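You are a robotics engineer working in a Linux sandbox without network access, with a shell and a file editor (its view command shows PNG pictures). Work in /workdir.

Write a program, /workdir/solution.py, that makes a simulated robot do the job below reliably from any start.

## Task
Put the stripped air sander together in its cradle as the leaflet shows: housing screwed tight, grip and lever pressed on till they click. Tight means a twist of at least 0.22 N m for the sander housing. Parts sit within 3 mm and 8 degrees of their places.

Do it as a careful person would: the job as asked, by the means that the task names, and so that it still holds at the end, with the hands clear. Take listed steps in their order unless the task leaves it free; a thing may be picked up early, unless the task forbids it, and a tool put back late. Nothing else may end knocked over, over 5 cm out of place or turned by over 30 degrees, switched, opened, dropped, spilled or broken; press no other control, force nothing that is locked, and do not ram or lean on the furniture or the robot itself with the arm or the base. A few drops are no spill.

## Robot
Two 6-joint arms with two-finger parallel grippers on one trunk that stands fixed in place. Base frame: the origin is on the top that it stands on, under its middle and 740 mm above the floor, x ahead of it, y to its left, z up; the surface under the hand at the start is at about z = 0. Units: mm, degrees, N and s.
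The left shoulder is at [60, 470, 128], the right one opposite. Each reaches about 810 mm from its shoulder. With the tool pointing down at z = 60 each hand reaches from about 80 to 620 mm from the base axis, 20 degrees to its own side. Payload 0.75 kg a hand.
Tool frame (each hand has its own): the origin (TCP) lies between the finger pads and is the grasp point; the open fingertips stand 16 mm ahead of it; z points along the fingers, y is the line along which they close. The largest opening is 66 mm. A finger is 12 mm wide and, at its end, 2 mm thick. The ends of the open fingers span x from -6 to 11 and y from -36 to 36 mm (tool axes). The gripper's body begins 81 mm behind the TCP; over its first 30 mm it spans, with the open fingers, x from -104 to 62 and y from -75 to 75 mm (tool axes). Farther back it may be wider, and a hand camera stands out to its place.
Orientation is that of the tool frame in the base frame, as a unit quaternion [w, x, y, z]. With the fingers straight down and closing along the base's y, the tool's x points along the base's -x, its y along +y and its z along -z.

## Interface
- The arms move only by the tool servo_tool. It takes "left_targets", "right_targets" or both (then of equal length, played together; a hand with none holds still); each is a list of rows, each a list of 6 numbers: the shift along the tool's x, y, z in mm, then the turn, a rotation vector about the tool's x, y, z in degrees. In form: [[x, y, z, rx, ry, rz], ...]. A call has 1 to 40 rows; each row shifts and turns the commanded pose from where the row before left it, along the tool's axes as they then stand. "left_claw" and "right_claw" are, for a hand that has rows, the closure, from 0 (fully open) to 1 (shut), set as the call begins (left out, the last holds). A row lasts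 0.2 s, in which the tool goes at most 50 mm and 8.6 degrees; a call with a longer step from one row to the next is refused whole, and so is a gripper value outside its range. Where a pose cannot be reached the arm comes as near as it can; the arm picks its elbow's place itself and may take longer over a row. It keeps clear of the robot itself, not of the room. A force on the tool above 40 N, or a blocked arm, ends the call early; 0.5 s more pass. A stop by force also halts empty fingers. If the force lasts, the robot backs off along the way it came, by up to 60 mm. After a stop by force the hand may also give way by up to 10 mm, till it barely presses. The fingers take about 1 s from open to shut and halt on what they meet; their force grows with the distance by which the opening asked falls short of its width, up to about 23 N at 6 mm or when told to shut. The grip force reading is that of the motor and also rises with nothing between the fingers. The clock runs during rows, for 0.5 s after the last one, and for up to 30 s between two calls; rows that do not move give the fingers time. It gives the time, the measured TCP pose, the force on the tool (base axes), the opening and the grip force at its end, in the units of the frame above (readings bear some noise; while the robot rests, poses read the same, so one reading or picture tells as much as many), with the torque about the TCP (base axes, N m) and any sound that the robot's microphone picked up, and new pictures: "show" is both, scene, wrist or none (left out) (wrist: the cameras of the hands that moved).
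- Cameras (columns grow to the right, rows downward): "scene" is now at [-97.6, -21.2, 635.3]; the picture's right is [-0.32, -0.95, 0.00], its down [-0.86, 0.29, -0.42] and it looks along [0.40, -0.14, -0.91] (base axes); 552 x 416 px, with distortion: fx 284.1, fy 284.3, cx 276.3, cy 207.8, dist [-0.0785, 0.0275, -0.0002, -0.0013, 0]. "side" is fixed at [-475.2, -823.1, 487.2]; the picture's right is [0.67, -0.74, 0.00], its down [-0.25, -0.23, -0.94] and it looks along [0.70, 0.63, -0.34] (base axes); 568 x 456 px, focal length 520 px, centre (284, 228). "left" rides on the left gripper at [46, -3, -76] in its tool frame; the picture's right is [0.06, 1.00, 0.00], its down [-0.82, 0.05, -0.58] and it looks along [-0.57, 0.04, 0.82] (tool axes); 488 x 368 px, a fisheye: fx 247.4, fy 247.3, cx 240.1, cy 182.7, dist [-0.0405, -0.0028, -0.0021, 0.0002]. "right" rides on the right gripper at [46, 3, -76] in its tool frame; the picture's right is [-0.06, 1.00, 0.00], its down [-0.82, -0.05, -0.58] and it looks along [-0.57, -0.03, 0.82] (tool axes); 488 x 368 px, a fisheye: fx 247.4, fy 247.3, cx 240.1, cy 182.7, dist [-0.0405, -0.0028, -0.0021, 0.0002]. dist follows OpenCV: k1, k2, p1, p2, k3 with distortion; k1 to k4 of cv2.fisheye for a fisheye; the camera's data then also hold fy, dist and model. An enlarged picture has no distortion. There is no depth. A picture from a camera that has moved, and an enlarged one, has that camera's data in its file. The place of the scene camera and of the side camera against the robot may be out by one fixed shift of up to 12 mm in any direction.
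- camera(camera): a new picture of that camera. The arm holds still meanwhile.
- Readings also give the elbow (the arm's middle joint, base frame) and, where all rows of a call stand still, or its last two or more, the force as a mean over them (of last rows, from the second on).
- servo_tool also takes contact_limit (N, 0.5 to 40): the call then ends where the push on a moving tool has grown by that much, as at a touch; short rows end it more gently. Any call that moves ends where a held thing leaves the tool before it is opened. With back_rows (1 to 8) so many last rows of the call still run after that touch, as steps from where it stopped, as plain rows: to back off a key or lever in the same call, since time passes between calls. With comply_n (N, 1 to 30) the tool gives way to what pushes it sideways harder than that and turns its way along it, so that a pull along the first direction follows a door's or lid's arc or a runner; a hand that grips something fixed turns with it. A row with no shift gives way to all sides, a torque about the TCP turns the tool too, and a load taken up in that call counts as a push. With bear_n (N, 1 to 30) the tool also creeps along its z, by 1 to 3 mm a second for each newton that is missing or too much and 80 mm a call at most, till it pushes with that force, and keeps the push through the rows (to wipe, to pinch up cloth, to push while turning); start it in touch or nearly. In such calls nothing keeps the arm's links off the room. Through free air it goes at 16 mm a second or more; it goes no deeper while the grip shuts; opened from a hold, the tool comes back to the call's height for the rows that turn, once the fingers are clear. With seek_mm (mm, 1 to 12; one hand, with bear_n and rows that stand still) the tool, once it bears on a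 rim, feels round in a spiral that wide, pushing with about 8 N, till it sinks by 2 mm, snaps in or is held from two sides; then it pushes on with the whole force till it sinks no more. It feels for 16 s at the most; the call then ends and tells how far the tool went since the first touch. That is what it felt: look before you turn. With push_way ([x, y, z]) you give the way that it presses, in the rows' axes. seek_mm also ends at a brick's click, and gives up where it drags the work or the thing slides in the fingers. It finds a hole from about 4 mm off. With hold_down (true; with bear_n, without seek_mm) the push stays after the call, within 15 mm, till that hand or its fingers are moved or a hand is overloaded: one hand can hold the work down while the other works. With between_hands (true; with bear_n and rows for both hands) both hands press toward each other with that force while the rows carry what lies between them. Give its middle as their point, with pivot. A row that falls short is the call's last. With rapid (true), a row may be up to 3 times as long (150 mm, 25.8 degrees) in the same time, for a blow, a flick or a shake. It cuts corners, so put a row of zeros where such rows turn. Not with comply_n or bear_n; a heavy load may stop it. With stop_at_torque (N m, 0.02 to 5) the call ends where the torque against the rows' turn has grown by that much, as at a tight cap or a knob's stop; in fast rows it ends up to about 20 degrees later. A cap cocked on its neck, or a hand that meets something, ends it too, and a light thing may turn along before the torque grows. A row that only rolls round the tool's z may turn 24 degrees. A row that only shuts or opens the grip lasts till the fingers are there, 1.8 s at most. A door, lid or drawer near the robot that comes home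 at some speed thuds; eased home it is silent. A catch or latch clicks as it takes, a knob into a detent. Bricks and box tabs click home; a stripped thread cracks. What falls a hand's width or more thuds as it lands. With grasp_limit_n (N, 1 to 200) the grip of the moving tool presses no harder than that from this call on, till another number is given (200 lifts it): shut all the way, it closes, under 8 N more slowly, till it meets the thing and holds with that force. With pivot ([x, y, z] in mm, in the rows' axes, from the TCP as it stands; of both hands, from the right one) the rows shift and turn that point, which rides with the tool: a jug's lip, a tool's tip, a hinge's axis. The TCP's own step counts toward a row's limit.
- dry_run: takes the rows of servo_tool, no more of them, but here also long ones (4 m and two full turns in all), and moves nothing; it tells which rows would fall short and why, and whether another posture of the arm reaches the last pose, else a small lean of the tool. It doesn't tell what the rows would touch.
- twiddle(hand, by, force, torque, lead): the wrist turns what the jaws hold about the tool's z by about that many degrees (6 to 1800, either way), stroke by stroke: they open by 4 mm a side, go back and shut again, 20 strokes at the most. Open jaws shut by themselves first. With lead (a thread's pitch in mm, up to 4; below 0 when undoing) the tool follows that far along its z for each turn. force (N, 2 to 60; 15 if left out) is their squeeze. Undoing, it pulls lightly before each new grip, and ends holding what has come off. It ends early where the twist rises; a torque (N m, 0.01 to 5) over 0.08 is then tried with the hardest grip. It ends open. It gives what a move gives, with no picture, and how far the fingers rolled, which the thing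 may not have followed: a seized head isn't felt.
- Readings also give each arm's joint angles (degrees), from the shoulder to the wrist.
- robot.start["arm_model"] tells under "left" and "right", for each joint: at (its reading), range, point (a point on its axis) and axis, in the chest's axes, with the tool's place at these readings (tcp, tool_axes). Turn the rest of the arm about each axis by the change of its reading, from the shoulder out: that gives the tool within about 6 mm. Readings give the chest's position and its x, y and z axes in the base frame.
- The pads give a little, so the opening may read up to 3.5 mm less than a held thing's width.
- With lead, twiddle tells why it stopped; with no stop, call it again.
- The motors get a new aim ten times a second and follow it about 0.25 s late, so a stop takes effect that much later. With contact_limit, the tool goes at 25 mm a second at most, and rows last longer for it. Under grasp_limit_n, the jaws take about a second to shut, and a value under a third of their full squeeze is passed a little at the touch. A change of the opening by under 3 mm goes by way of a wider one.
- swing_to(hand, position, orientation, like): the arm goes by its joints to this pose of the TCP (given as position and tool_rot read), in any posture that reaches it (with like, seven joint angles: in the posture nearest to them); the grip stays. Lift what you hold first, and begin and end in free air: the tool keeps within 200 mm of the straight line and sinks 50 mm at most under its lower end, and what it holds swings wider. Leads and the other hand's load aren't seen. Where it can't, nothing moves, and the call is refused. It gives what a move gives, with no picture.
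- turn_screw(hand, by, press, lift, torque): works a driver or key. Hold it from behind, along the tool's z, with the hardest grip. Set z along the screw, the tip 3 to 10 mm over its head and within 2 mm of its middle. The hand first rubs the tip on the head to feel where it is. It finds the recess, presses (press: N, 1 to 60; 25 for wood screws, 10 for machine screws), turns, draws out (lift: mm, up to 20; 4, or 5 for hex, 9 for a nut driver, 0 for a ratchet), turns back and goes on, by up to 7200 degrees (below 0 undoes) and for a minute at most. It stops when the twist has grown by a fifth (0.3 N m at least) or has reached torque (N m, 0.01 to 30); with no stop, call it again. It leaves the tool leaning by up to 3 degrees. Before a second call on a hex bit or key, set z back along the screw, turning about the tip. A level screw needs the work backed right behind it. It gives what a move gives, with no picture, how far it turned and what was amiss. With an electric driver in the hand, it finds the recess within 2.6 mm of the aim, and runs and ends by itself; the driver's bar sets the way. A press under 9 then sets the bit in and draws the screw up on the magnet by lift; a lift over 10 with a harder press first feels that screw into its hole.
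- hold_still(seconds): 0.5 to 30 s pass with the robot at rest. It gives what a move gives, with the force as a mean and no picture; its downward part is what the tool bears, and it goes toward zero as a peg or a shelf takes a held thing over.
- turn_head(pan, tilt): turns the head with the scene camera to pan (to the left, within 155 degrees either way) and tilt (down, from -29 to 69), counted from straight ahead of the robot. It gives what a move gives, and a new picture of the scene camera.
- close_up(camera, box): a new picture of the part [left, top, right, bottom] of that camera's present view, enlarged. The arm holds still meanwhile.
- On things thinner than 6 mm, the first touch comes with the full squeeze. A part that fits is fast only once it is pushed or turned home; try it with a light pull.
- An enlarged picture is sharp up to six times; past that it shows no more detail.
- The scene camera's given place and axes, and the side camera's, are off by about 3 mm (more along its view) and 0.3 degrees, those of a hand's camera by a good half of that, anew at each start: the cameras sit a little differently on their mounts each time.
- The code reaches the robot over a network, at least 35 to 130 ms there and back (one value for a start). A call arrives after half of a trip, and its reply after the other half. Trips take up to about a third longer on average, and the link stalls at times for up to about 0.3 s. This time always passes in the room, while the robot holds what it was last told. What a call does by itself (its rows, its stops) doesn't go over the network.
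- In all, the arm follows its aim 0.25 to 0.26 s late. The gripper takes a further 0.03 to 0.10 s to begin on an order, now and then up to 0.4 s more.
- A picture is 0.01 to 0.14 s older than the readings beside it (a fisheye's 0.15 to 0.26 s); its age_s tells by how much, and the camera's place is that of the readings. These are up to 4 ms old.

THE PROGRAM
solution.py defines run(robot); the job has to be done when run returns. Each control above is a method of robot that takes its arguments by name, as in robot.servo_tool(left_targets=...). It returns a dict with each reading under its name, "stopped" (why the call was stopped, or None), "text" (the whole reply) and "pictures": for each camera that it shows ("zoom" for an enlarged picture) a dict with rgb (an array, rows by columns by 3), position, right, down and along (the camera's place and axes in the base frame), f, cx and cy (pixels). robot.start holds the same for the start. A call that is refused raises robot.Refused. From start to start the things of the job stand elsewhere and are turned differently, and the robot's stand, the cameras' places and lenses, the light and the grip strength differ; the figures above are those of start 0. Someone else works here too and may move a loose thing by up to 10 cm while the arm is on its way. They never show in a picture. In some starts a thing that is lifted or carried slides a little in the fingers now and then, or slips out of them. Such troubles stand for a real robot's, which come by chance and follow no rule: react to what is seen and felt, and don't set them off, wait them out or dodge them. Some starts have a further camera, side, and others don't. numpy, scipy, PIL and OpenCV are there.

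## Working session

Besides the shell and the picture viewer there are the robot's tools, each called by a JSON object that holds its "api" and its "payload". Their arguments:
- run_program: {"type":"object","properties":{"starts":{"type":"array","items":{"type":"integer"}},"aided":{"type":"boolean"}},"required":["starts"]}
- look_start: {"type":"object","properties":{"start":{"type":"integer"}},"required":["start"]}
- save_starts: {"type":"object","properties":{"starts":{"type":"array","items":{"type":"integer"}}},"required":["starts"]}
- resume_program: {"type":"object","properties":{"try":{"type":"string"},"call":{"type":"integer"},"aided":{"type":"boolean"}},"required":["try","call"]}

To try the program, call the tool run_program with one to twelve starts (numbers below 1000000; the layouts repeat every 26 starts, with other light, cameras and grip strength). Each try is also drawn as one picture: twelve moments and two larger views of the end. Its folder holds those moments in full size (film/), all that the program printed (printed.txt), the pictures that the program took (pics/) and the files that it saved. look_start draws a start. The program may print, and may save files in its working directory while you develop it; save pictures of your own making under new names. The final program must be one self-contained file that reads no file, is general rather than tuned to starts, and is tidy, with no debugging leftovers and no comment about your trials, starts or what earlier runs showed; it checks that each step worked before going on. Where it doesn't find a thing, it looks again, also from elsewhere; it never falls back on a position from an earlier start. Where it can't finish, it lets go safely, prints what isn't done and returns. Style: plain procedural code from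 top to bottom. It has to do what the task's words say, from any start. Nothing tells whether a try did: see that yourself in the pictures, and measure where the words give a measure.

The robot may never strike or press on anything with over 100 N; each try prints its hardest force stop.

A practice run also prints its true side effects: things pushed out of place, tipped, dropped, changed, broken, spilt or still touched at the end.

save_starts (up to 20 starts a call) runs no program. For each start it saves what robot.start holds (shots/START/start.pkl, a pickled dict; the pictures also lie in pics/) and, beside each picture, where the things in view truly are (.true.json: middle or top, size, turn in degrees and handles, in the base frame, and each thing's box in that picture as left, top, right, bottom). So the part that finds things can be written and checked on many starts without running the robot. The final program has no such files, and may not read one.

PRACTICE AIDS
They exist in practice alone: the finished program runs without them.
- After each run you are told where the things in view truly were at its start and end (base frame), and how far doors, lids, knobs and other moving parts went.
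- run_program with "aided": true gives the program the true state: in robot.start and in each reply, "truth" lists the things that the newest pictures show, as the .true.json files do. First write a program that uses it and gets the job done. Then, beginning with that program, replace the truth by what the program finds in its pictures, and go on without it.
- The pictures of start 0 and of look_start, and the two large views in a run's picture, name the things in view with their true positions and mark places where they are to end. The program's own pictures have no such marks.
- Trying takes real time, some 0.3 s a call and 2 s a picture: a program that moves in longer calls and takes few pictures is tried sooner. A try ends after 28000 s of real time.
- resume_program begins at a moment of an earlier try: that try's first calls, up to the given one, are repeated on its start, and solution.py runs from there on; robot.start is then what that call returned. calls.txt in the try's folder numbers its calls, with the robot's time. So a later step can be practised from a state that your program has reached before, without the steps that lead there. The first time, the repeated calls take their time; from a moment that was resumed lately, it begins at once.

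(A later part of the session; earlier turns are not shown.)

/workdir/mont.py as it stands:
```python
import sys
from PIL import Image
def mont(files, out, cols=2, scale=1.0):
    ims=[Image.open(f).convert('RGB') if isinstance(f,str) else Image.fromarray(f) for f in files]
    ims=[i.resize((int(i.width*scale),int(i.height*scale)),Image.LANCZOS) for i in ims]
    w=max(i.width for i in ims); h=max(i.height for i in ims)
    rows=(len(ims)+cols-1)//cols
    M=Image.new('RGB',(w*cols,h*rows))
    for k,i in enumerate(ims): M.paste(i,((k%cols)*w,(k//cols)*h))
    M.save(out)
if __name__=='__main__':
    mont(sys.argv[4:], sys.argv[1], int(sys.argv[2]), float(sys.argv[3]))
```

View /workdir/tmp/a.png

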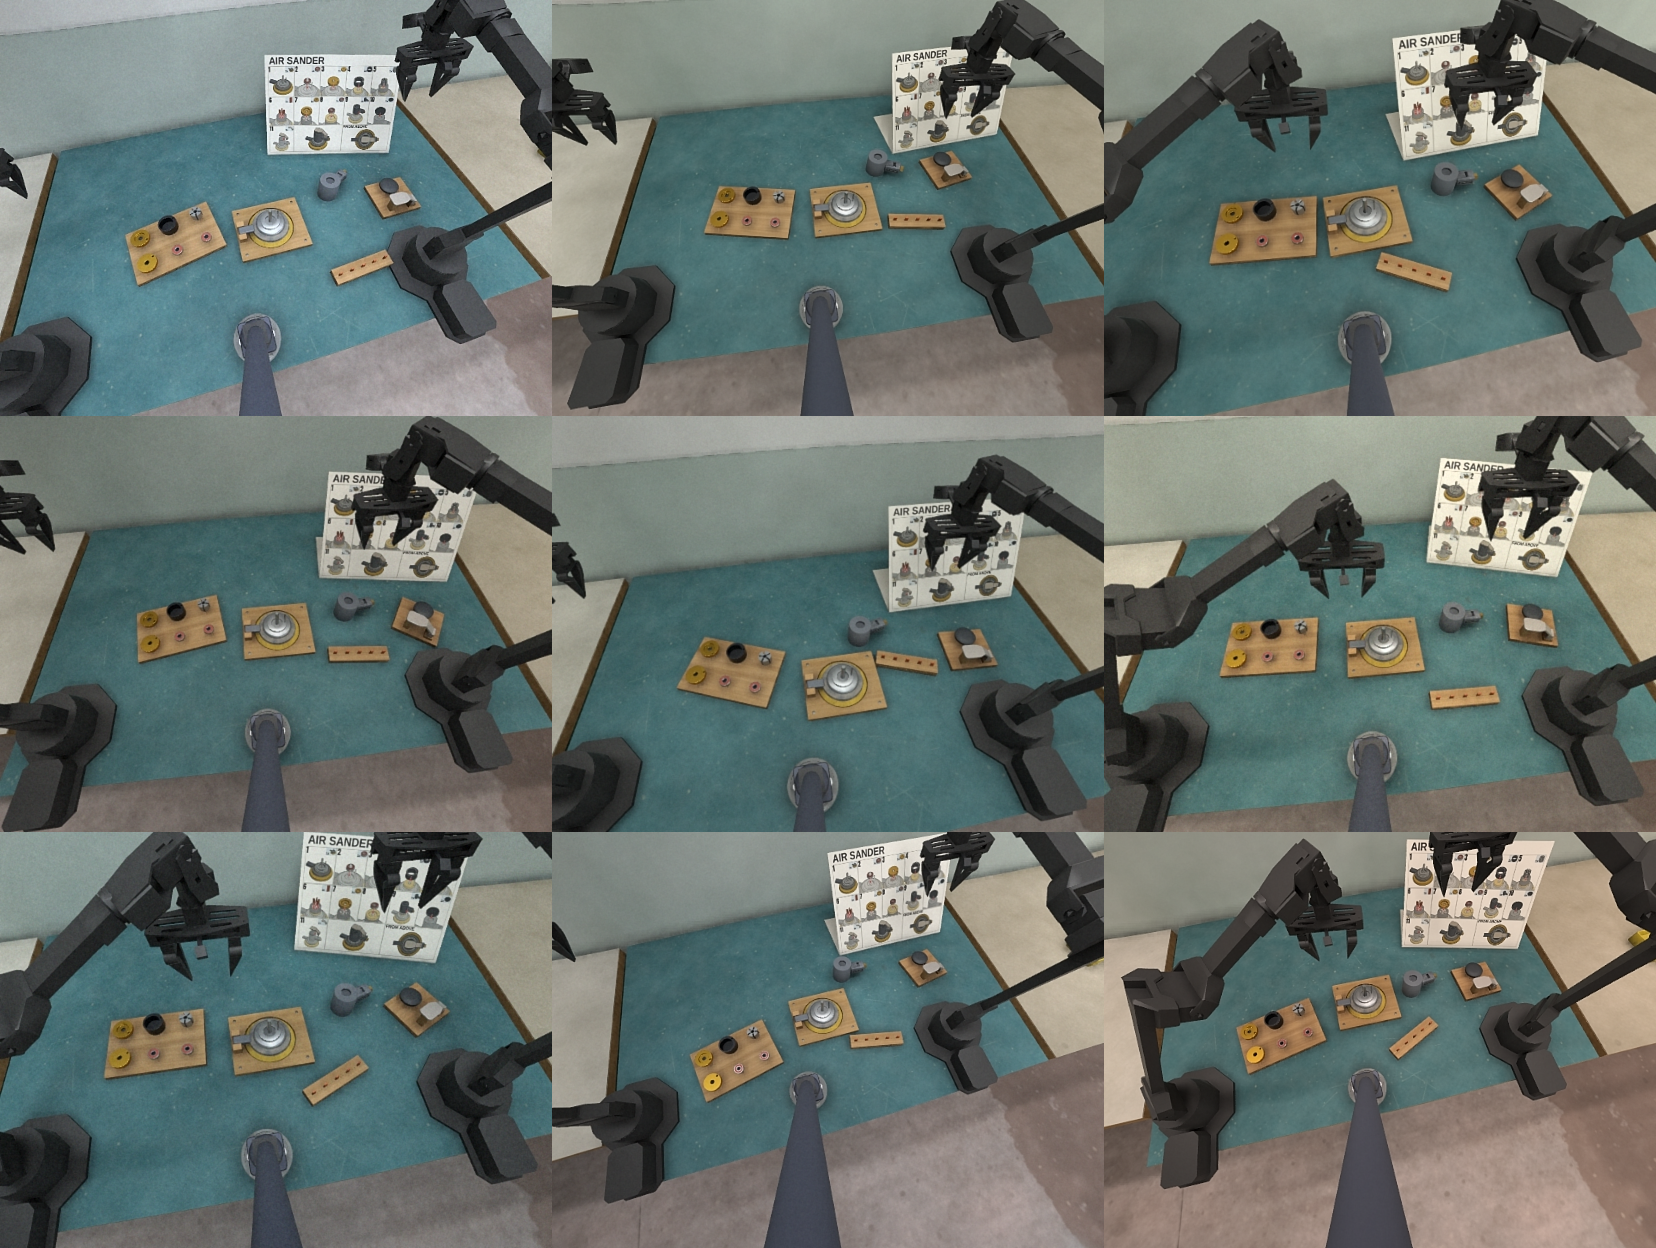

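```bash
cd /workdir; cat > t1.py <<'EOF'
import json, pickle, glob, numpy as np
np.set_printoptions(precision=2, suppress=True, linewidth=200)
for s in range(13):
    st=pickle.load(open(f'shots/{s}/start.pkl','rb'))
    print('---',s, list(st['pictures']), st['left_position'], st['right_position'], st['head pan, tilt'], st['chest position'], st['pictures']['scene']['position'], st['pictures']['scene']['f'], st['left_tool_rot'], st['left_joint angles'])
    seen={}
    for f in glob.glob(f'shots/{s}/pics/*.true.json'):
        for t in json.load(open(f))['things']:
            seen[(t['name'],tuple(t['centre']))]=t
    print('; '.join(f"{k[0].split()[-1]} {[int(x) for x in k[1]]} {t['yaw']:.0f}{'T' if t['tilt'] else ''}" for k,t in sorted(seen.items())))
EOF
python3 t1.py
```

```text
--- 0 ['scene', 'right', 'left', 'side'] [396.9, 470.1, 293.8] [330.8, -411.6, 301.3] [-18.8, 64.9] [0.0, 0.1, 128.1] [-97.6 -21.2 635.3] 284.1 [-0.009, 0.001, 1.0, 0.0] [0.0, -2.3, 0.0, 80.1, 0.0, 103.3, -0.1]
bearing [185, 88, 22] -105; bearing [205, 165, 22] -105; plate [226, 242, 23] -75T; plate [303, 222, 23] -145; leaflet [550, -410, 133] -100; rest [310, -461, 28] -84; cylinder [283, 145, 29] -80; lever [272, -464, 36] -84; grip [340, -458, 24] -84; vane [94, -171, 21] -122; foot [220, -87, 47] -90; housing [336, -309, 32] -68; rotor [262, 67, 29] -95; holder [60, -225, 9] -122
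--- 1 ['scene', 'right', 'left', 'side'] [394.6, 471.3, 202.1] [358.1, -479.8, 309.1] [-15.1, 56.3] [-0.1, -0.1, 128.0] [-85.3 -20.2 645.9] 265.3 [-0.009, 0.0, 1.0, -0.001] [-0.3, -3.8, 0.0, 99.4, 0.1, 85.5, -0.4]
bearing [262, 152, 22] -77; bearing [279, 74, 22] -77; plate [244, 230, 23] -47T; plate [322, 248, 23] -117; leaflet [593, -390, 133] -104; rest [274, -484, 28] -88; cylinder [340, 170, 29] -52; board [301, 161, 9] -77; lever [236, -484, 36] -88; grip [304, -483, 24] -88; vane [93, -295, 21] -86; vane [96, -327, 21] -86; vane [98, -359, 21] -86; housing [358, -322, 32] -59; rotor [357, 92, 29] -67; holder [93, -295, 9] -86
--- 2 ['scene', 'right', 'left', 'side'] [395.3, 468.9, 249.0] [364.2, -383.9, 255.5] [-7.3, 60.3] [0.3, -0.0, 127.9] [-88.2  -9.1 640.8] 251.6 [-0.011, 0.0, 1.0, 0.001] [0.2, -3.7, 0.0, 90.4, -0.1, 94.5, 0.3]
bearing [243, 101, 22] -101; bearing [258, 180, 22] -101; plate [273, 258, 23] -71T; plate [352, 243, 23] -141; leaflet [583, -495, 133] -83; rest [375, -454, 28] -78; cylinder [337, 165, 29] -76; lever [338, -461, 36] -78; grip [404, -448, 24] -78; vane [191, -361, 21] -99; vane [196, -329, 21] -99; vane [201, -298, 21] -99; vane [205, -266, 21] -99; vane [210, -234, 21] -99; housing [397, -249, 32] -112; rotor [322, 86, 29] -91
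--- 3 ['scene', 'right', 'left', 'side'] [345.3, 70.9, 219.5] [307.8, -282.9, 246.7] [-11.6, 58.2] [0.0, 0.0, 128.0] [-86.5 -15.1 643.5] 305.5 [-0.007, 0.004, 1.0, 0.009] [54.4, 30.0, 0.0, 48.3, 0.1, 103.1, 53.9]
bearing [243, 112, 22] -96; bearing [252, 192, 22] -96; plate [260, 271, 23] -66T; plate [340, 263, 23] -136; cylinder [331, 183, 29] -71; board [292, 188, 9] -96; lever [239, -464, 36] -69; grip [303, -441, 24] -69; vane [87, -185, 21] -119; vane [103, -157, 21] -119; vane [119, -129, 21] -119; vane [134, -101, 21] -119; vane [150, -73, 21] -119; foot [270, -37, 47] -90; housing [329, -290, 32] -94; rotor [323, 104, 29] -86
--- 4 ['scene', 'right', 'left', 'side'] [396.2, 471.1, 265.0] [316.0, -274.1, 272.1] [-6.1, 60.0] [0.0, -0.1, 128.1] [-87.7  -7.7 641.2] 260.3 [-0.01, 0.0, 1.0, 0.0] [-0.2, -3.3, 0.0, 86.9, 0.0, 97.6, -0.3]
bearing [270, 216, 22] -80; bearing [284, 137, 22] -80; plate [256, 295, 23] -50T; plate [335, 309, 23] -120; leaflet [513, -427, 133] -98; cylinder [349, 230, 29] -55; lever [224, -443, 36] -125; grip [280, -482, 24] -125; vane [165, -321, 21] -96; vane [168, -290, 21] -96; vane [171, -258, 21] -96; vane [175, -226, 21] -96; vane [178, -194, 21] -96; housing [313, -280, 32] -84; rotor [363, 151, 29] -70; holder [171, -258, 9] -96
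--- 5 ['scene', 'right', 'left', 'side'] [395.7, 471.5, 249.2] [354.6, -355.5, 256.3] [-9.0, 52.7] [-0.2, 0.0, 127.9] [-79.3 -12.8 651.1] 280.4 [-0.011, 0.001, 1.0, 0.0] [-0.3, -3.7, 0.0, 90.3, 0.0, 94.6, -0.4]
bearing [236, 114, 22] -110; bearing [264, 189, 22] -110; plate [292, 264, 23] -80T; plate [367, 236, 23] -150; leaflet [528, -495, 133] -89; cylinder [339, 161, 29] -85; lever [228, -459, 36] -94; grip [296, -464, 24] -94; vane [228, -339, 21] -110; vane [239, -309, 21] -110; vane [249, -279, 21] -110; vane [260, -249, 21] -110; vane [271, -219, 21] -110; housing [361, -199, 32] -75; rotor [311, 86, 29] -100; holder [249, -279, 9] -110
--- 6 ['scene', 'right', 'left', 'side'] [286.2, 23.7, 219.1] [308.4, -283.2, 327.8] [-5.7, 56.5] [-0.2, 0.2, 128.0] [-83.2  -7.5 645.7] 282.9 [-0.006, 0.004, 1.0, 0.011] [63.1, 33.1, 0.0, 43.1, 0.1, 105.2, 62.5]
bearing [257, 164, 22] -91; bearing [259, 244, 22] -91; plate [261, 324, 23] -61T; plate [341, 322, 23] -131; cylinder [339, 242, 29] -66; board [299, 243, 9] -91; lever [259, -457, 36] -106; grip [324, -476, 24] -106; vane [110, -289, 21] -91; vane [111, -257, 21] -91; vane [112, -225, 21] -91; vane [112, -193, 21] -91; vane [113, -161, 21] -91; foot [270, -38, 47] -90; housing [324, -268, 32] -90; rotor [337, 162, 29] -81
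--- 7 ['scene', 'right', 'left', 'side'] [284.7, 46.0, 262.9] [304.3, -287.6, 345.8] [-9.7, 60.8] [0.0, 0.0, 128.1] [-89.4 -12.  640.2] 300.7 [-0.005, 0.004, 1.0, 0.01] [62.1, 30.5, 0.0, 38.8, 0.0, 112.0, 61.6]
bearing [270, 148, 22] -91; bearing [271, 228, 22] -91; plate [273, 308, 23] -61T; plate [353, 306, 23] -131; cylinder [351, 226, 29] -66; board [311, 227, 9] -91; lever [260, -464, 36] -65; grip [322, -436, 24] -65; vane [113, -122, 21] -67; vane [126, -152, 21] -67; vane [138, -181, 21] -67; vane [150, -211, 21] -67; vane [162, -241, 21] -67; foot [270, -38, 47] -90; housing [345, -280, 32] -73; rotor [350, 146, 29] -81
--- 8 ['scene', 'right', 'left', 'side'] [396.1, 468.5, 268.4] [363.0, -458.2, 275.3] [-16.1, 68.8] [-0.0, -0.1, 128.2] [-102.1  -16.6  631. ] 222.1 [-0.01, 0.0, 1.0, 0.001] [0.3, -3.3, 0.0, 86.2, -0.1, 98.3, 0.2]
bearing [115, 177, 22] -77; bearing [134, 99, 22] -77; plate [96, 255, 23] -47T; plate [174, 273, 23] -117; leaflet [546, -435, 133] -88; rest [312, -499, 28] -78; cylinder [193, 196, 29] -52; lever [275, -506, 36] -78; grip [341, -493, 24] -78; housing [357, -234, 32] -92; rotor [212, 118, 29] -67; holder [94, -235, 9] -101
--- 9 ['scene', 'right', 'left', 'side'] [287.4, 7.6, 219.0] [312.7, -278.1, 323.4] [-13.1, 68.8] [-0.2, -0.1, 128.1] [-101.3  -13.6  631. ] 230.5 [-0.005, 0.004, 1.0, 0.01] [63.8, 39.2, 0.0, 32.2, 0.1, 109.9, 63.2]
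bearing [181, 215, 22] -78; bearing [199, 137, 22] -78; plate [164, 293, 23] -48T; plate [242, 311, 23] -118; cylinder [259, 232, 29] -53; board [220, 224, 9] -78; lever [228, -424, 36] -86; grip [296, -420, 24] -86; vane [87, -106, 21] -63; vane [102, -135, 21] -63; vane [116, -163, 21] -63; vane [131, -192, 21] -63; vane [145, -220, 21] -63; foot [270, -38, 47] -90; housing [288, -230, 32] -80; rotor [277, 154, 29] -68
--- 10 ['scene', 'right', 'left', 'side'] [287.4, 1.2, 218.6] [374.8, -342.6, 253.1] [-5.2, 60.0] [0.2, -0.0, 128.0] [-87.6  -6.6 641.2] 303.5 [-0.005, 0.004, 1.0, 0.011] [64.1, 42.4, 0.0, 26.3, 0.1, 112.7, 63.5]
bearing [185, 159, 22] -108; bearing [209, 235, 22] -108; plate [234, 311, 23] -78T; plate [310, 286, 23] -148; rest [356, -438, 28] -80; cylinder [285, 210, 29] -83; lever [318, -444, 36] -80; grip [385, -433, 24] -80; vane [164, -256, 21] -91; vane [165, -224, 21] -91; vane [165, -192, 21] -91; vane [166, -160, 21] -91; vane [166, -128, 21] -91; foot [270, -38, 47] -90; housing [375, -270, 32] -81; rotor [261, 134, 29] -98
--- 11 ['scene', 'right', 'left', 'side'] [396.2, 471.6, 276.0] [272.6, -349.5, 283.0] [-14.0, 57.4] [0.1, -0.1, 128.0] [-86.3 -18.3 644.5] 273.5 [-0.01, -0.001, 1.0, 0.0] [-0.3, -3.0, 0.0, 84.4, 0.0, 99.9, -0.2]
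bearing [270, 85, 22] -98; bearing [281, 164, 22] -98; plate [292, 243, 23] -68T; plate [371, 232, 23] -138; rest [366, -481, 28] -88; cylinder [360, 153, 29] -73; lever [328, -482, 36] -88; grip [396, -480, 24] -88; vane [97, -353, 21] -127; vane [116, -327, 21] -127; vane [135, -302, 21] -127; vane [155, -276, 21] -127; vane [174, -250, 21] -127; housing [360, -258, 32] -101; rotor [350, 74, 29] -88; holder [135, -302, 9] -127
--- 12 ['scene', 'right', 'left', 'side'] [348.1, 52.9, 218.9] [303.7, -288.1, 322.5] [-9.2, 68.4] [-0.1, 0.0, 127.8] [-100.    -9.8  631.4] 258.1 [-0.008, 0.005, 1.0, 0.009] [55.3, 35.5, 0.0, 38.8, 0.2, 107.0, 54.7]
bearing [159, 192, 22] -84; bearing [167, 112, 22] -84; plate [150, 272, 23] -54T; plate [230, 280, 23] -124; cylinder [238, 200, 29] -59; board [198, 196, 9] -84; lever [247, -429, 36] -90; grip [315, -430, 24] -90; vane [71, -197, 21] -112; vane [83, -167, 21] -112; vane [95, -138, 21] -112; vane [107, -108, 21] -112; vane [119, -78, 21] -112; foot [270, -38, 47] -90; housing [325, -218, 32] -62; rotor [247, 121, 29] -74
```

```bash
cd /workdir
cat > solution.py <<'EOF'
import numpy as np, pickle
from PIL import Image
from scipy.spatial.transform import Rotation as Rot
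np.set_printoptions(precision=2, suppress=True, linewidth=200)
def Rq(q): return Rot.from_quat([q[1],q[2],q[3],q[0]]).as_matrix()
def qR(R):
    q=Rot.from_matrix(R).as_quat(); return [float(q[3]),float(q[0]),float(q[1]),float(q[2])]
def down(yaw): return Rot.from_euler('z',yaw,degrees=True).as_matrix()@np.diag([-1.,1,-1])
def run(robot):
    log=[]
    def show(tag,r,h):
        print(tag, r['time_s'], r[h+'_position'], r[h+'_tool_rot'], r[h+'_joint angles'], r[h+'_force'], r[h+'_moment'], r['stopped'])
    def cu(cam, box, name):
        r = robot.close_up(camera=cam, box=box)
        p = r['pictures']['zoom']
        print(name, {k: v for k, v in p.items() if k != 'rgb'}, p['rgb'].shape, r['text'][:300])
        Image.fromarray(p['rgb']).save(name + '.png')
    r=robot.dry_run(left_targets=[[0,0,10,0,0,0]]); print(r)
    r=robot.dry_run(left_targets=[[-900,0,10,0,0,0]]); print(r)
    r=robot.swing_to(hand='left',position=[220,-60,220],orientation=qR(down(-70))); print(r['text']); 
    r=robot.hold_still(seconds=1); print(r['text'])
    r=robot.servo_tool(left_targets=[[0,0,0,0,0,0]],show='both'); print(r['text'])
    for ax in range(3):
        for sgn in (1,-1,-1,1):
            for k in range(8):
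                row=[0]*6; row[ax]=sgn*1.0
                r=robot.servo_tool(left_targets=[row]); show(f'ax{ax} {sgn}',r,'left')
    cu('left',[0,0,488,368],'l_full')
    cu('left',[140,0,340,150],'l_half')
    r=robot.swing_to(hand='right',position=[250,-470,300],orientation=qR(down(0))); show('sw',r,'right')
    r=robot.turn_head(pan=-31, tilt=35)
    cu('scene', [240, 175, 335, 245], 'leaf1')
    cu('scene', [300, 160, 395, 230], 'leaf2')
    cu('scene', [240, 225, 335, 295], 'leaf3')
    cu('scene', [300, 210, 395, 280], 'leaf4')
EOF
```

```text
(no output)
```

{"api": "run_program", "payload": {"starts": [0], "aided": true}}

```text
start 0: the program crashed; ended at 0 s after 3 calls; force stops 0; side effects: none; picture: runs/003_start0/film.png
truly, at the start (base frame, mm): ball bearing middle [185.0, 88.0, 22.0], turned -105.0 degrees; ball bearing middle [205.0, 165.0, 22.0], turned -105.0 degrees; bronze end plate middle [226.0, 242.0, 23.0], turned -75.0 degrees; motor cylinder middle [283.0, 145.0, 29.0], turned -80.0 degrees; slotted rotor middle [262.0, 67.0, 29.0], turned -95.0 degrees; bronze end plate middle [303.0, 222.0, 23.0], turned -145.0 degrees; rotor vane middle [94.0, -171.0, 21.0], turned -122.0 degrees; sander housing middle [336.0, -309.0, 32.0], turned -68.0 degrees; palm grip middle [340.0, -458.0, 24.0], turned -84.0 degrees; paddle lever middle [272.0, -464.0, 36.0], turned -84.0 degrees; lever rest middle [310.0, -461.0, 28.0], turned -84.0 degrees; leaflet middle [550.0, -410.0, 133.0], turned -100.0 degrees; sander foot middle [220.0, -87.0, 47.0], turned -90.0 degrees; vane holder middle [60.0, -225.0, 9.0], turned -122.0 degrees
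truly, at the end (base frame, mm): ball bearing middle [185.0, 88.0, 22.0], turned -105.0 degrees; ball bearing middle [205.0, 165.0, 22.0], turned -105.0 degrees; bronze end plate middle [226.0, 242.0, 23.0], turned -75.0 degrees; motor cylinder middle [283.0, 145.0, 29.0], turned -80.0 degrees; slotted rotor middle [262.0, 67.0, 29.0], turned -95.0 degrees; bronze end plate middle [303.0, 222.0, 23.0], turned -145.0 degrees; rotor vane middle [94.0, -171.0, 21.0], turned -122.0 degrees; sander housing middle [336.0, -309.0, 32.0], turned -68.0 degrees; palm grip middle [340.0, -458.0, 24.0], turned -84.0 degrees; paddle lever middle [272.0, -464.0, 36.0], turned -84.0 degrees; lever rest middle [310.0, -461.0, 28.0], turned -84.0 degrees; leaflet middle [550.0, -410.0, 133.0], turned -100.0 degrees; sander foot middle [220.0, -87.0, 47.0], turned -90.0 degrees; vane holder middle [60.0, -225.0, 9.0], turned -122.0 degrees
': 0, 'foot_top_z': [18.0, 26.0]}, {'name': 'ball bearing', 'centre': [205.0, 165.0, 22.0], 'size': [28.0, 28.0, 8.0], 'yaw': -105.0, 'tilt': 0, 'foot_top_z': [18.0, 26.0]}, {'name': 'bronze end plate', 'centre': [226.0, 242.0, 23.0], 'size': [50.0, 50.0, 9.0], 'yaw': -75.0, 'tilt': 180, 'foot_top_z': [18.0, 27.0]}, {'name': 'motor cylinder', 'centre': [283.0, 145.0, 29.0], 'size': [50.0, 50.0, 22.0], 'yaw': -80.0, 'tilt': 0, 'foot_top_z': [18.0, 40.0]}, {'name': 'slotted rotor', 'centre': [262.0, 67.0, 29.0], 'size': [32.0, 32.0, 22.0], 'yaw': -95.0, 'tilt': 0, 'foot_top_z': [18.0, 40.0]}, {'name': 'bronze end plate', 'centre': [303.0, 222.0, 23.0], 'size': [50.0, 50.0, 9.0], 'yaw': -145.0, 'tilt': 0, 'foot_top_z': [18.0, 27.0]}, {'name': 'rotor vane', 'centre': [94.0, -171.0, 21.0], 'size': [9.0, 3.0, 21.0], 'yaw': -122.0, 'tilt': 0, 'foot_top_z':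 [10.0, 31.0]}, {'name': 'sander housing', 'centre': [336.0, -309.0, 32.0], 'size': [116.0, 60.0, 64.0], 'yaw': -68.0, 'tilt': 0, 'foot_top_z': [0.0, 64.0]}, {'name': 'palm grip', 'centre': [340.0, -458.0, 24.0], 'size': [58.0, 58.0, 19.0], 'yaw': -84.0, 'tilt': 0, 'foot_top_z': [14.0, 33.0]}, {'name': 'paddle lever', 'centre': [272.0, -464.0, 36.0], 'size': [88.0, 38.0, 48.0], 'yaw': -84.0, 'tilt': 0, 'foot_top_z': [13.0, 60.0]}, {'name': 'lever rest', 'centre': [310.0, -461.0, 28.0], 'size': [130.0, 120.0, 55.0], 'yaw': -84.0, 'tilt': 0, 'foot_top_z': [0.0, 55.0]}, {'name': 'leaflet', 'centre': [550.0, -410.0, 133.0], 'size': [420.0, 193.0, 265.0], 'yaw': -100.0, 'tilt': 0, 'foot_top_z': [0.0, 265.0]}, {'name': 'sander foot', 'centre': [220.0, -87.0, 47.0], 'size': [151.0, 126.0, 94.0], 'yaw': -90.0, 'tilt': 0, 'foot_top_z': [0.0, 94.0]}, {'name': 'vane holder', 'centre': [60.0, -225.0, 9.0], 'size': [160.0, 40.0, 17.0], 'yaw': -122.0, 'tilt': 0, 'foot_top_z': [0.0, 17.0]}], 'pictures': {}}
Traceback (most recent call last):
  File "solution.py", line 20, in run
    r=robot.swing_to(hand='left',position=[220,-60,220],orientation=qR(down(-70))); print(r['text']);
Refused: it found no way there; nothing moved
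```

```bash
cd /workdir; cut -c1-700 runs/003_start0/printed.txt | head -5
```

```text
{'stopped': None, 'text': 'every row is in reach', 'every row is in reach': '', 'truth': [{'name': 'ball bearing', 'centre': [185.0, 88.0, 22.0], 'size': [28.0, 28.0, 8.0], 'yaw': -105.0, 'tilt': 0, 'foot_top_z': [18.0, 26.0]}, {'name': 'ball bearing', 'centre': [205.0, 165.0, 22.0], 'size': [28.0, 28.0, 8.0], 'yaw': -105.0, 'tilt': 0, 'foot_top_z': [18.0, 26.0]}, {'name': 'bronze end plate', 'centre': [226.0, 242.0, 23.0], 'size': [50.0, 50.0, 9.0], 'yaw': -75.0, 'tilt': 180, 'foot_top_z': [18.0, 27.0]}, {'name': 'motor cylinder', 'centre': [283.0, 145.0, 29.0], 'size': [50.0, 50.0, 22.0], 'yaw': -80.0, 'tilt': 0, 'foot_top_z': [18.0, 40.0]}, {'name': 'slotted rotor', 'centre': [262.0, 67.0
{'stopped': None, 'text': 'left hand would fall short: row 1 (row 1: joint 5 at its end (1 is at the shoulder); short by 756.0 mm and 0.0 degrees; no clear posture reaches the last pose from here)', 'left hand would fall short': 'row 1 (row 1: joint 5 at its end (1 is at the shoulder); short by 756.0 mm and 0.0 degrees; no clear posture reaches the last pose from here)', 'truth': [{'name': 'ball bearing', 'centre': [185.0, 88.0, 22.0], 'size': [28.0, 28.0, 8.0], 'yaw': -105.0, 'tilt': 0, 'foot_top_z': [18.0, 26.0]}, {'name': 'ball bearing', 'centre': [205.0, 165.0, 22.0], 'size': [28.0, 28.0, 8.0], 'yaw': -105.0, 'tilt': 0, 'foot_top_z': [18.0, 26.0]}, {'name': 'bronze end plate', 'centre': 
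Traceback (most recent call last):
```

```bash
cd /workdir; cat > t2.py <<'EOF'
import json, pickle, glob, numpy as np
from scipy.spatial.transform import Rotation as Rot
np.set_printoptions(precision=2, suppress=True, linewidth=200)
for s in [0,3,6]:
    st=pickle.load(open(f'shots/{s}/start.pkl','rb'))
    for h in ('left','right'):
        m=st['arm_model'][h]; P=np.array(m['point']); t=np.array(m['tcp'])
        print(s,h,m['at'],st[h+'_joint angles'], np.linalg.norm(P[3]-P[1]),np.linalg.norm(P[4]-P[3]),np.linalg.norm(P[5]-P[3]),np.linalg.norm(t-P[5]), t+np.array(st['chest position'])-np.array(st[h+'_position']))
        v=P[3]-P[1]; print('  upper elev',np.degrees(np.arctan2(np.hypot(v[0],v[1]),v[2])), 'fore', np.degrees(np.arctan2(np.hypot(*(P[5]-P[3])[:2]),(P[5]-P[3])[2])), m['axis'][0], m['axis'][4], m['axis'][6])
# foot position from scene pictures
import cv2
for s in range(13):
    st=pickle.load(open(f'shots/{s}/start.pkl','rb'))
    p=st['pictures']['scene']
    print(s,{k:v for k,v in p.items() if k in('f','dist','cx','cy')},p['rgb'].shape, {k:v for k,v in st['pictures']['left'].items() if k in('f','dist','cx','cy')}, st['pictures']['left']['rgb'].shape, st['left_finger_gap'])
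    for h in ('left','right'):
        q=st[h+'_tool_rot']; R=Rot.from_quat([q[1],q[2],q[3],q[0]]).as_matrix(); c=st['pictures'][h]
        print('   ',h,R.T@(c['position']-np.array(st[h+'_position'])), R.T@c['right'], R.T@c['along'])
EOF
python3 t2.py
```

```text
0 left [0.03, -2.33, 0.0, 80.15, -0.04, 103.3, -0.1] [0.0, -2.3, 0.0, 80.1, 0.0, 103.3, -0.1] 305.87927357047255 200.002749981094 300.0530286466044 199.73817862391755 [-0.2  0.   0.1]
  upper elev 8.895696046351825 fore 77.82122454560343 [0.0, 0.0, -1.0] [-0.9775, 0.0005, -0.2109] [0.0196, -0.0007, 0.9998]
0 right [12.19, -13.43, 0.0, 90.49, -0.09, 104.0, 12.13] [12.2, -13.4, 0.0, 90.5, -0.1, 104.0, 12.1] 305.92644540804247 199.98682456601986 300.027865372535 199.83368084484655 [ 0.  -0.1 -0.1]
  upper elev 2.204639941591111 fore 77.05714152669677 [0.0, 0.0, 1.0] [0.9526, 0.2058, 0.224] [-0.0177, -0.0054, -0.9998]
3 left [54.4, 29.98, 0.0, 48.27, 0.08, 103.12, 53.9] [54.4, 30.0, 0.0, 48.3, 0.1, 103.1, 53.9] 305.8361325939105 200.01319956442873 300.0790229256287 199.7553253357717 [0.1 0.1 0. ]
  upper elev 41.204455409207554 fore 78.25168063975518 [0.0, 0.0, -1.0] [-0.5699, 0.796, -0.2037] [0.015, -0.0185, 0.9997]
3 right [37.02, -8.51, 0.0, 96.03, 0.03, 93.53, 36.83] [37.0, -8.5, 0.0, 96.0, 0.0, 93.5, 36.8] 305.8439144400294 199.9700727609009 300.02724876250824 199.8320795067699 [0.2 0.  0.1]
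  upper elev 2.717400297319771 fore 87.49751595534987 [0.0, 0.0, 1.0] [0.7977, 0.6015, 0.0434] [-0.0149, -0.0105, -0.9998]
6 left [63.08, 33.05, 0.0, 43.09, 0.09, 105.23, 62.55] [63.1, 33.1, 0.0, 43.1, 0.1, 105.2, 62.5] 305.88241204750557 200.04764432504575 299.97489894989553 199.7553253357717 [-0.2  0.5  0.1]
  upper elev 44.27795511157234 fore 76.13194885579631 [0.0, 0.0, -1.0] [-0.4395, 0.8657, -0.2395] [0.0121, -0.0206, 0.9997]
6 right [36.99, -5.55, 0.0, 77.08, -0.05, 109.58, 36.8] [37.0, -5.5, 0.0, 77.1, 0.0, 109.6, 36.8] 305.90233735622223 199.9448674009913 299.92379032014117 199.73547506639875 [-0.1  0.4 -0.1]
  upper elev 5.680778644162489 fore 71.53368125713543 [0.0, 0.0, 1.0] [0.7576, 0.5707, 0.3167] [-0.0151, -0.0123, -0.9998]
0 {'f': 284.1, 'cx': 276.3, 'cy': 207.8, 'dist': array([-0.08,  0.03, -0.  , -0.  ,  0.  ])} (416, 552, 3) {'f': 247.4, 'cx': 240.1, 'cy': 182.7, 'dist': array([-0.04, -0.  , -0.  ,  0.  ])} (368, 488, 3) 65.9
    left [ 46.88  -2.79 -76.57] [ 0.06  1.   -0.  ] [-0.57  0.04  0.82]
    right [ 45.67   2.74 -75.71] [-0.06  1.   -0.  ] [-0.57 -0.03  0.82]
1 {'f': 265.3, 'cx': 276.3, 'cy': 207.8, 'dist': array([-0.08,  0.03, -0.  , -0.  ,  0.  ])} (416, 552, 3) {'f': 247.4, 'cx': 240.1, 'cy': 182.7, 'dist': array([-0.04, -0.  , -0.  ,  0.  ])} (368, 488, 3) 65.9
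    left [ 46.39  -3.15 -76.77] [ 0.06  1.   -0.  ] [-0.57  0.04  0.82]
    right [ 47.14   3.32 -75.86] [-0.06  1.    0.  ] [-0.57 -0.03  0.82]
2 {'f': 251.6, 'cx': 276.3, 'cy': 207.8, 'dist': array([-0.08,  0.03, -0.  , -0.  ,  0.  ])} (416, 552, 3) {'f': 247.4, 'cx': 240.1, 'cy': 182.7, 'dist': array([-0.04, -0.  , -0.  ,  0.  ])} (368, 488, 3) 66.1
    left [ 46.39  -3.35 -76.5 ] [0.06 1.   0.  ] [-0.58  0.03  0.82]
    right [ 47.18   3.19 -75.99] [-0.06  1.   -0.  ] [-0.58 -0.03  0.82]
3 {'f': 305.5, 'cx': 276.3, 'cy': 207.8, 'dist': array([-0.08,  0.03, -0.  , -0.  ,  0.  ])} (416, 552, 3) {'f': 247.4, 'cx': 240.1, 'cy': 182.7, 'dist': array([-0.04, -0.  , -0.  ,  0.  ])} (368, 488, 3) 66.0
    left [ 46.05  -3.18 -76.63] [0.06 1.   0.  ] [-0.57  0.03  0.82]
    right [ 47.26   2.63 -75.98] [-0.06  1.    0.  ] [-0.57 -0.04  0.82]
4 {'f': 260.3, 'cx': 276.3, 'cy': 207.8, 'dist': array([-0.08,  0.03, -0.  , -0.  ,  0.  ])} (416, 552, 3) {'f': 247.4, 'cx': 240.1, 'cy': 182.7, 'dist': array([-0.04, -0.  , -0.  ,  0.  ])} (368, 488, 3) 66.1
    left [ 46.64  -2.8  -76.58] [ 0.06  1.   -0.  ] [-0.57  0.03  0.82]
    right [ 46.31   4.13 -76.11] [-0.06  1.    0.  ] [-0.57 -0.03  0.82]
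5 {'f': 280.4, 'cx': 276.3, 'cy': 207.8, 'dist': array([-0.08,  0.03, -0.  , -0.  ,  0.  ])} (416, 552, 3) {'f': 247.4, 'cx': 240.1, 'cy': 182.7, 'dist': array([-0.04, -0.  , -0.  ,  0.  ])} (368, 488, 3) 65.9
    left [ 46.49  -2.39 -76.6 ] [ 0.06  1.   -0.  ] [-0.58  0.04  0.82]
    right [ 45.58   2.54 -76.11] [-0.06  1.    0.  ] [-0.58 -0.03  0.82]
6 {'f': 282.9, 'cx': 276.3, 'cy': 207.8, 'dist': array([-0.08,  0.03, -0.  , -0.  ,  0.  ])} (416, 552, 3) {'f': 247.4, 'cx': 240.1, 'cy': 182.7, 'dist': array([-0.04, -0.  , -0.  ,  0.  ])} (368, 488, 3) 66.0
    left [ 46.2   -2.37 -76.72] [0.06 1.   0.  ] [-0.57  0.03  0.82]
    right [ 46.46   1.78 -75.78] [-0.06  1.    0.  ] [-0.57 -0.03  0.82]
7 {'f': 300.7, 'cx': 276.3, 'cy': 207.8, 'dist': array([-0.08,  0.03, -0.  , -0.  ,  0.  ])} (416, 552, 3) {'f': 247.4, 'cx': 240.1, 'cy': 182.7, 'dist': array([-0.04, -0.  , -0.  ,  0.  ])} (368, 488, 3) 65.9
    left [ 46.64  -3.14 -76.51] [0.06 1.   0.  ] [-0.58  0.03  0.82]
    right [ 47.01   3.18 -75.98] [-0.06  1.   -0.  ] [-0.57 -0.03  0.82]
8 {'f': 222.1, 'cx': 276.3, 'cy': 207.8, 'dist': array([-0.08,  0.03, -0.  , -0.  ,  0.  ])} (416, 552, 3) {'f': 247.4, 'cx': 240.1, 'cy': 182.7, 'dist': array([-0.04, -0.  , -0.  ,  0.  ])} (368, 488, 3) 66.1
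    left [ 46.44  -2.45 -76.69] [ 0.06  1.   -0.  ] [-0.57  0.04  0.82]
    right [ 45.64   3.11 -76.  ] [-0.06  1.   -0.  ] [-0.58 -0.03  0.82]
9 {'f': 230.5, 'cx': 276.3, 'cy': 207.8, 'dist': array([-0.08,  0.03, -0.  , -0.  ,  0.  ])} (416, 552, 3) {'f': 247.4, 'cx': 240.1, 'cy': 182.7, 'dist': array([-0.04, -0.  , -0.  ,  0.  ])} (368, 488, 3) 65.9
    left [ 45.74  -2.83 -76.61] [ 0.06  1.   -0.  ] [-0.57  0.03  0.82]
    right [ 46.22   1.78 -75.9 ] [-0.06  1.   -0.  ] [-0.57 -0.03  0.82]
10 {'f': 303.5, 'cx': 276.3, 'cy': 207.8, 'dist': array([-0.08,  0.03, -0.  , -0.  ,  0.  ])} (416, 552, 3) {'f': 247.4, 'cx': 240.1, 'cy': 182.7, 'dist': array([-0.04, -0.  , -0.  ,  0.  ])} (368, 488, 3) 66.0
    left [ 46.54  -2.38 -76.51] [0.06 1.   0.  ] [-0.57  0.03  0.82]
    right [ 45.76   3.27 -75.92] [-0.06  1.    0.  ] [-0.57 -0.04  0.82]
11 {'f': 273.5, 'cx': 276.3, 'cy': 207.8, 'dist': array([-0.08,  0.03, -0.  , -0.  ,  0.  ])} (416, 552, 3) {'f': 247.4, 'cx': 240.1, 'cy': 182.7, 'dist': array([-0.04, -0.  , -0.  ,  0.  ])} (368, 488, 3) 66.0
    left [ 46.95  -2.71 -76.78] [0.06 1.   0.  ] [-0.57  0.03  0.82]
    right [ 46.31   3.68 -75.9 ] [-0.06  1.    0.  ] [-0.58 -0.04  0.82]
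12 {'f': 258.1, 'cx': 276.3, 'cy': 207.8, 'dist': array([-0.08,  0.03, -0.  , -0.  ,  0.  ])} (416, 552, 3) {'f': 247.4, 'cx': 240.1, 'cy': 182.7, 'dist': array([-0.04, -0.  , -0.  ,  0.  ])} (368, 488, 3) 66.0
    left [ 46.89  -2.88 -76.42] [ 0.06  1.   -0.  ] [-0.58  0.03  0.82]
    right [ 46.81   3.28 -76.  ] [-0.06  1.   -0.  ] [-0.57 -0.03  0.82]
```

```bash
cd /workdir; cat > devlib.py <<'EOF'
import numpy as np, pickle, cv2
from PIL import Image
from scipy.spatial.transform import Rotation as Rot
np.set_printoptions(precision=2, suppress=True, linewidth=200)
def Rq(q): return Rot.from_quat([q[1],q[2],q[3],q[0]]).as_matrix()
def qR(R):
    q=Rot.from_matrix(R).as_quat(); return [float(q[3]),float(q[0]),float(q[1]),float(q[2])]
def rx(a): return Rot.from_euler('x',a,degrees=True).as_matrix()
def ry(a): return Rot.from_euler('y',a,degrees=True).as_matrix()
def rz(a): return Rot.from_euler('z',a,degrees=True).as_matrix()
def rv(v): return Rot.from_rotvec(v,degrees=True).as_matrix()
def vr(R): return Rot.from_matrix(R).as_rotvec(degrees=True)
def down(yaw,lean=0): return rz(yaw)@ry(180-lean)
SIDE={'left':-1,'right':1}
def fk(h,q):
    s=SIDE[h]; p=np.array([60.,-470*s,128])
    R=rz(s*q[0])@ry(q[1]); p=p+R@[60,0,300]
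    R=R@ry(q[2]); p=p+R@[0,0,300]
    R=R@rz(s*q[3])@ry(q[4])@rz(s*q[5]); return p+R@[0,0,199.8],R
def ik(h,p,R):
    s=SIDE[h]; w=np.asarray(p,float)-R@[0,0,199.8]-[60.,-470*s,128]
    a=np.degrees(np.arctan2(w[1],w[0])); r=np.hypot(w[0],w[1]); d=np.linalg.norm(w); L1=np.hypot(60,300)
    c=(d*d-L1*L1-300**2)/(2*L1*300)
    if abs(c)>1: return None
    e=np.arccos(c); up=np.arctan2(r,w[2])-np.arctan2(300*np.sin(e),L1+300*np.cos(e))
    q2=np.degrees(up-np.arctan2(60,300)); q4=np.degrees(e+np.arctan2(60,300))
    M=(rz(a)@ry(q2+q4)).T@R
    z1,y,z2=Rot.from_matrix(M).as_euler('ZYZ',degrees=True)
    return np.array([s*a,q2,q4,s*z1,y,s*z2])
def joints(r,h): return np.delete(np.array(r[h+'_joint angles'],float),2)
def pose(r,h): return np.array(r[h+'_position'],float),Rq(r[h+'_tool_rot'])
def rows_between(p0,R0,p1,R1,mm=30,deg=7):
    v=vr(R0.T@R1); n=int(max(1,np.ceil(np.linalg.norm(p1-p0)/mm),np.ceil(np.linalg.norm(v)/deg)))
    rows=[]
    for k in range(n):
        Rk=R0@rv(v*k/n); rows.append([float(x) for x in list(Rk.T@(p1-p0)/n)+list(v/n)])
    return rows
EOF
cat > body.py <<'EOF'
def run(robot):
    LOG=[]
    cmd={}
    def show(tag,r,h):
        p,R=pose(r,h); qc=ik(h,*cmd[h]); q=ik(h,p,R)
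        LOG.append((tag,h,cmd[h],{k:v for k,v in r.items() if k not in('truth','pictures')}))
        print(tag, r['time_s'], 'dp',p-cmd[h][0],'dr',vr(R@cmd[h][1].T),'dq',q-qc, 'q-qr',q-joints(r,h), r[h+'_force'], r[h+'_moment'], r['stopped'])
    def cu(cam, box, name):
        r = robot.close_up(camera=cam, box=box)
        p = r['pictures']['zoom']
        print(name, {k: v for k, v in p.items() if k in('f','cx','cy')}, p['rgb'].shape, r['text'][:300])
        Image.fromarray(p['rgb']).save(name + '.png')
    def swing(h,p,R):
        cmd[h]=(np.array(p,float),R)
        r=robot.swing_to(hand=h,position=[float(x) for x in p],orientation=qR(R)); show('swing',r,h); return r
    def go(h,p,R,tag='go',**kw):
        p=np.array(p,float)
        rows=rows_between(*cmd[h],p,R); cmd[h]=(p,R)
        r=robot.servo_tool(**{h+'_targets':rows},**kw); show(tag,r,h); return r
    r=swing('left',[220,-60,190],down(-72,20)); print(r['text'])
    r=robot.hold_still(seconds=1); show('hold',r,'left')
    r=go('left',*cmd['left'],show='both'); print(r['text'])
    q0=ik('left',*cmd['left']); print(q0)
    for k in [0,.25,.5,.75,1,1.25,1.5,2,3,2.75,2.5,2.25,2,1.75,1.5,1,0.5,0,-1,-2,-1.75,-1.5,-1,-.5,0]:
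        go('left',*fk('left',q0+k*np.array([1,1,1,1,1,1.])),tag=f'k{k}')
    cu('left',[0,0,488,368],'l_full')
    cu('left',[140,0,340,150],'l_half')
    swing('right',[200,-600,300],down(-30))
    r=robot.turn_head(pan=-31, tilt=35)
    cu('scene', [240, 175, 335, 245], 'leaf1')
    cu('scene', [300, 160, 395, 230], 'leaf2')
    cu('scene', [240, 225, 335, 295], 'leaf3')
    cu('scene', [300, 210, 395, 280], 'leaf4')
    pickle.dump(LOG,open('log.pkl','wb'))
EOF
cat devlib.py body.py > solution.py
```

```text
(no output)
```

{"api": "run_program", "payload": {"starts": [0]}}

```text
start 0: the program ran to its end; ended at 29 s after 36 calls; force stops 0; side effects: none; picture: runs/004_start0/film.png
truly, at the start (base frame, mm): ball bearing middle [185.0, 88.0, 22.0], turned -105.0 degrees; ball bearing middle [205.0, 165.0, 22.0], turned -105.0 degrees; bronze end plate middle [226.0, 242.0, 23.0], turned -75.0 degrees; motor cylinder middle [283.0, 145.0, 29.0], turned -80.0 degrees; slotted rotor middle [262.0, 67.0, 29.0], turned -95.0 degrees; bronze end plate middle [303.0, 222.0, 23.0], turned -145.0 degrees; rotor vane middle [94.0, -171.0, 21.0], turned -122.0 degrees; sander housing middle [336.0, -309.0, 32.0], turned -68.0 degrees; palm grip middle [340.0, -458.0, 24.0], turned -84.0 degrees; paddle lever middle [272.0, -464.0, 36.0], turned -84.0 degrees; lever rest middle [310.0, -461.0, 28.0], turned -84.0 degrees; leaflet middle [550.0, -410.0, 133.0], turned -100.0 degrees; sander foot middle [220.0, -87.0, 47.0], turned -90.0 degrees; vane holder middle [60.0, -225.0, 9.0], turned -122.0 degrees
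truly, at the end (base frame, mm): ball bearing middle [185.0, 88.0, 22.0], turned -105.0 degrees; ball bearing middle [205.0, 165.0, 22.0], turned -105.0 degrees; bronze end plate middle [226.0, 242.0, 23.0], turned -75.0 degrees; motor cylinder middle [283.0, 145.0, 29.0], turned -80.0 degrees; slotted rotor middle [262.0, 67.0, 29.0], turned -95.0 degrees; bronze end plate middle [303.0, 222.0, 23.0], turned -145.0 degrees; rotor vane middle [94.0, -171.0, 21.0], turned -122.0 degrees; rotor vane middle [77.0, -198.0, 21.0], turned -122.0 degrees; rotor vane middle [60.0, -225.0, 21.0], turned -122.0 degrees; rotor vane middle [26.0, -279.0, 21.0], turned -122.0 degrees; sander housing middle [336.0, -309.0, 32.0], turned -68.0 degrees; palm grip middle [340.0, -458.0, 24.0], turned -84.0 degrees; paddle lever middle [272.0, -464.0, 36.0], turned -84.0 degrees; sander foot middle [220.0, -87.0, 47.0], turned -90.0 degrees; motor parts board middle [244.0, 155.0, 9.0], turned -105.0 degrees; vane holder middle [60.0, -225.0, 9.0], turned -122.0 degrees
.02] [-0.3, -0.8, -2.6] [-0.02, 0.06, 0.02] None
k0.5 18.2 dp [ -3.92   1.09 -24.91] dr [ 3.05  0.9  -0.02] dq [ 0.39  2.11  0.68 -0.09  0.39  0.4 ] q-qr [-0.04 -0.1   0.18  0.01 -0.09 -0.06] [0.8, -0.5, -1.9] [-0.07, 0.03, 0.07] None
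k0 18.9 dp [ -3.4   0.9 -26.1] dr [3.02 1.19 0.06] dq [0.25 2.13 0.82 0.18 0.28 0.32] q-qr [ 0.02 -0.08  0.12 -0.01 -0.1   0.07] [-0.8, -1.0, -2.0] [0.02, 0.1, 0.05] None
k-1 19.9 dp [ -2.07  -0.25 -25.05] dr [ 2.9   1.21 -0.03] dq [0.13 2.19 0.47 0.25 0.47 0.1 ] q-qr [-0.   -0.12  0.07  0.05 -0.01  0.05] [0.0, -1.3, -2.3] [0.04, 0.06, 0.04] None
k-2 20.7 dp [ -3.88  -1.02 -27.47] dr [ 3.14  1.15 -0.09] dq [ 0.43  2.16  0.86 -0.05  0.33  0.35] q-qr [-0.   -0.15  0.16  0.05 -0.15  0.  ] [0.6, -1.2, -1.9] [0.0, 0.07, 0.04] None
k-1.75 21.5 dp [ -0.87  -1.64 -21.42] dr [ 2.46  0.64 -0.08] dq [ 0.21  2.01  0.19 -0.21  0.34  0.11] q-qr [ 0.03 -0.06  0.04 -0.06  0.01  0.01] [1.8, -4.1, -1.1] [-0.04, -0.03, 0.02] None
k-1.5 22.3 dp [  2.05  -1.12 -17.1 ] dr [ 2.    0.25 -0.08] dq [-0.06  1.75 -0.06 -0.32  0.28 -0.18] q-qr [ 0.01 -0.07  0.04 -0.01  0.   -0.04] [0.3, -2.6, 0.5] [-0.04, -0.05, -0.04] None
k-1 23.1 dp [  3.33  -0.65 -10.65] dr [1.06 0.1  0.03] dq [-0.26  1.11 -0.01 -0.13 -0.06 -0.26] q-qr [ 0.01 -0.21  0.29  0.07 -0.24 -0.01] [1.1, -3.4, 2.1] [0.03, -0.05, -0.06] None
k-0.5 23.9 dp [ 3.15 -0.71 -5.72] dr [0.61 0.05 0.13] dq [-0.26  0.82 -0.37 -0.08  0.15 -0.14] q-qr [ 0.01 -0.1   0.13 -0.08 -0.03  0.11] [0.5, -1.2, 1.0] [-0.04, -0.07, -0.05] None
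k0 24.6 dp [ 3.   0.5 -7. ] dr [0.84 0.21 0.25] dq [-0.31  0.75 -0.08 -0.02  0.19 -0.06] q-qr [-0.03 -0.06  0.02 -0.01  0.11  0.08] [0.3, 1.7, 0.8] [0.0, -0.07, -0.03] None
l_full {'f': 113.8, 'cx': 243.8, 'cy': 243.8} (488, 488, 3) 0.46 times; it has an f, cx and cy of its own
l_half {'f': 428.0, 'cx': 244.2, 'cy': 495.2} (488, 488, 3) 1.73 times; it has an f, cx and cy of its own
swing 26.9 dp [ 2.  -1.2 -2.1] dr [ 0.4   0.6  -0.13] dq [ 0.26  0.76 -0.09 -0.12  0.05  0.36] q-qr [-0.02 -0.05  0.09 -0.02 -0.02  0.18] [2.5, -1.9, 2.7] [-0.08, -0.06, -0.05] None
leaf1 {'f': 1644.4, 'cx': 210.4, 'cy': 195.5} (417, 552, 3) 5.79 times; it has an f, cx and cy of its own
leaf2 {'f': 1615.2, 'cx': -134.8, 'cy': 282.5} (417, 552, 3) 5.69 times; it has an f, cx and cy of its own
leaf3 {'f': 1634.1, 'cx': 210.0, 'cy': -94.5} (417, 552, 3) 5.75 times; it has an f, cx and cy of its own
leaf4 {'f': 1609.5, 'cx': -134.3, 'cy': -6.3} (417, 552, 3) 5.67 times; it has an f, cx and cy of its own
```

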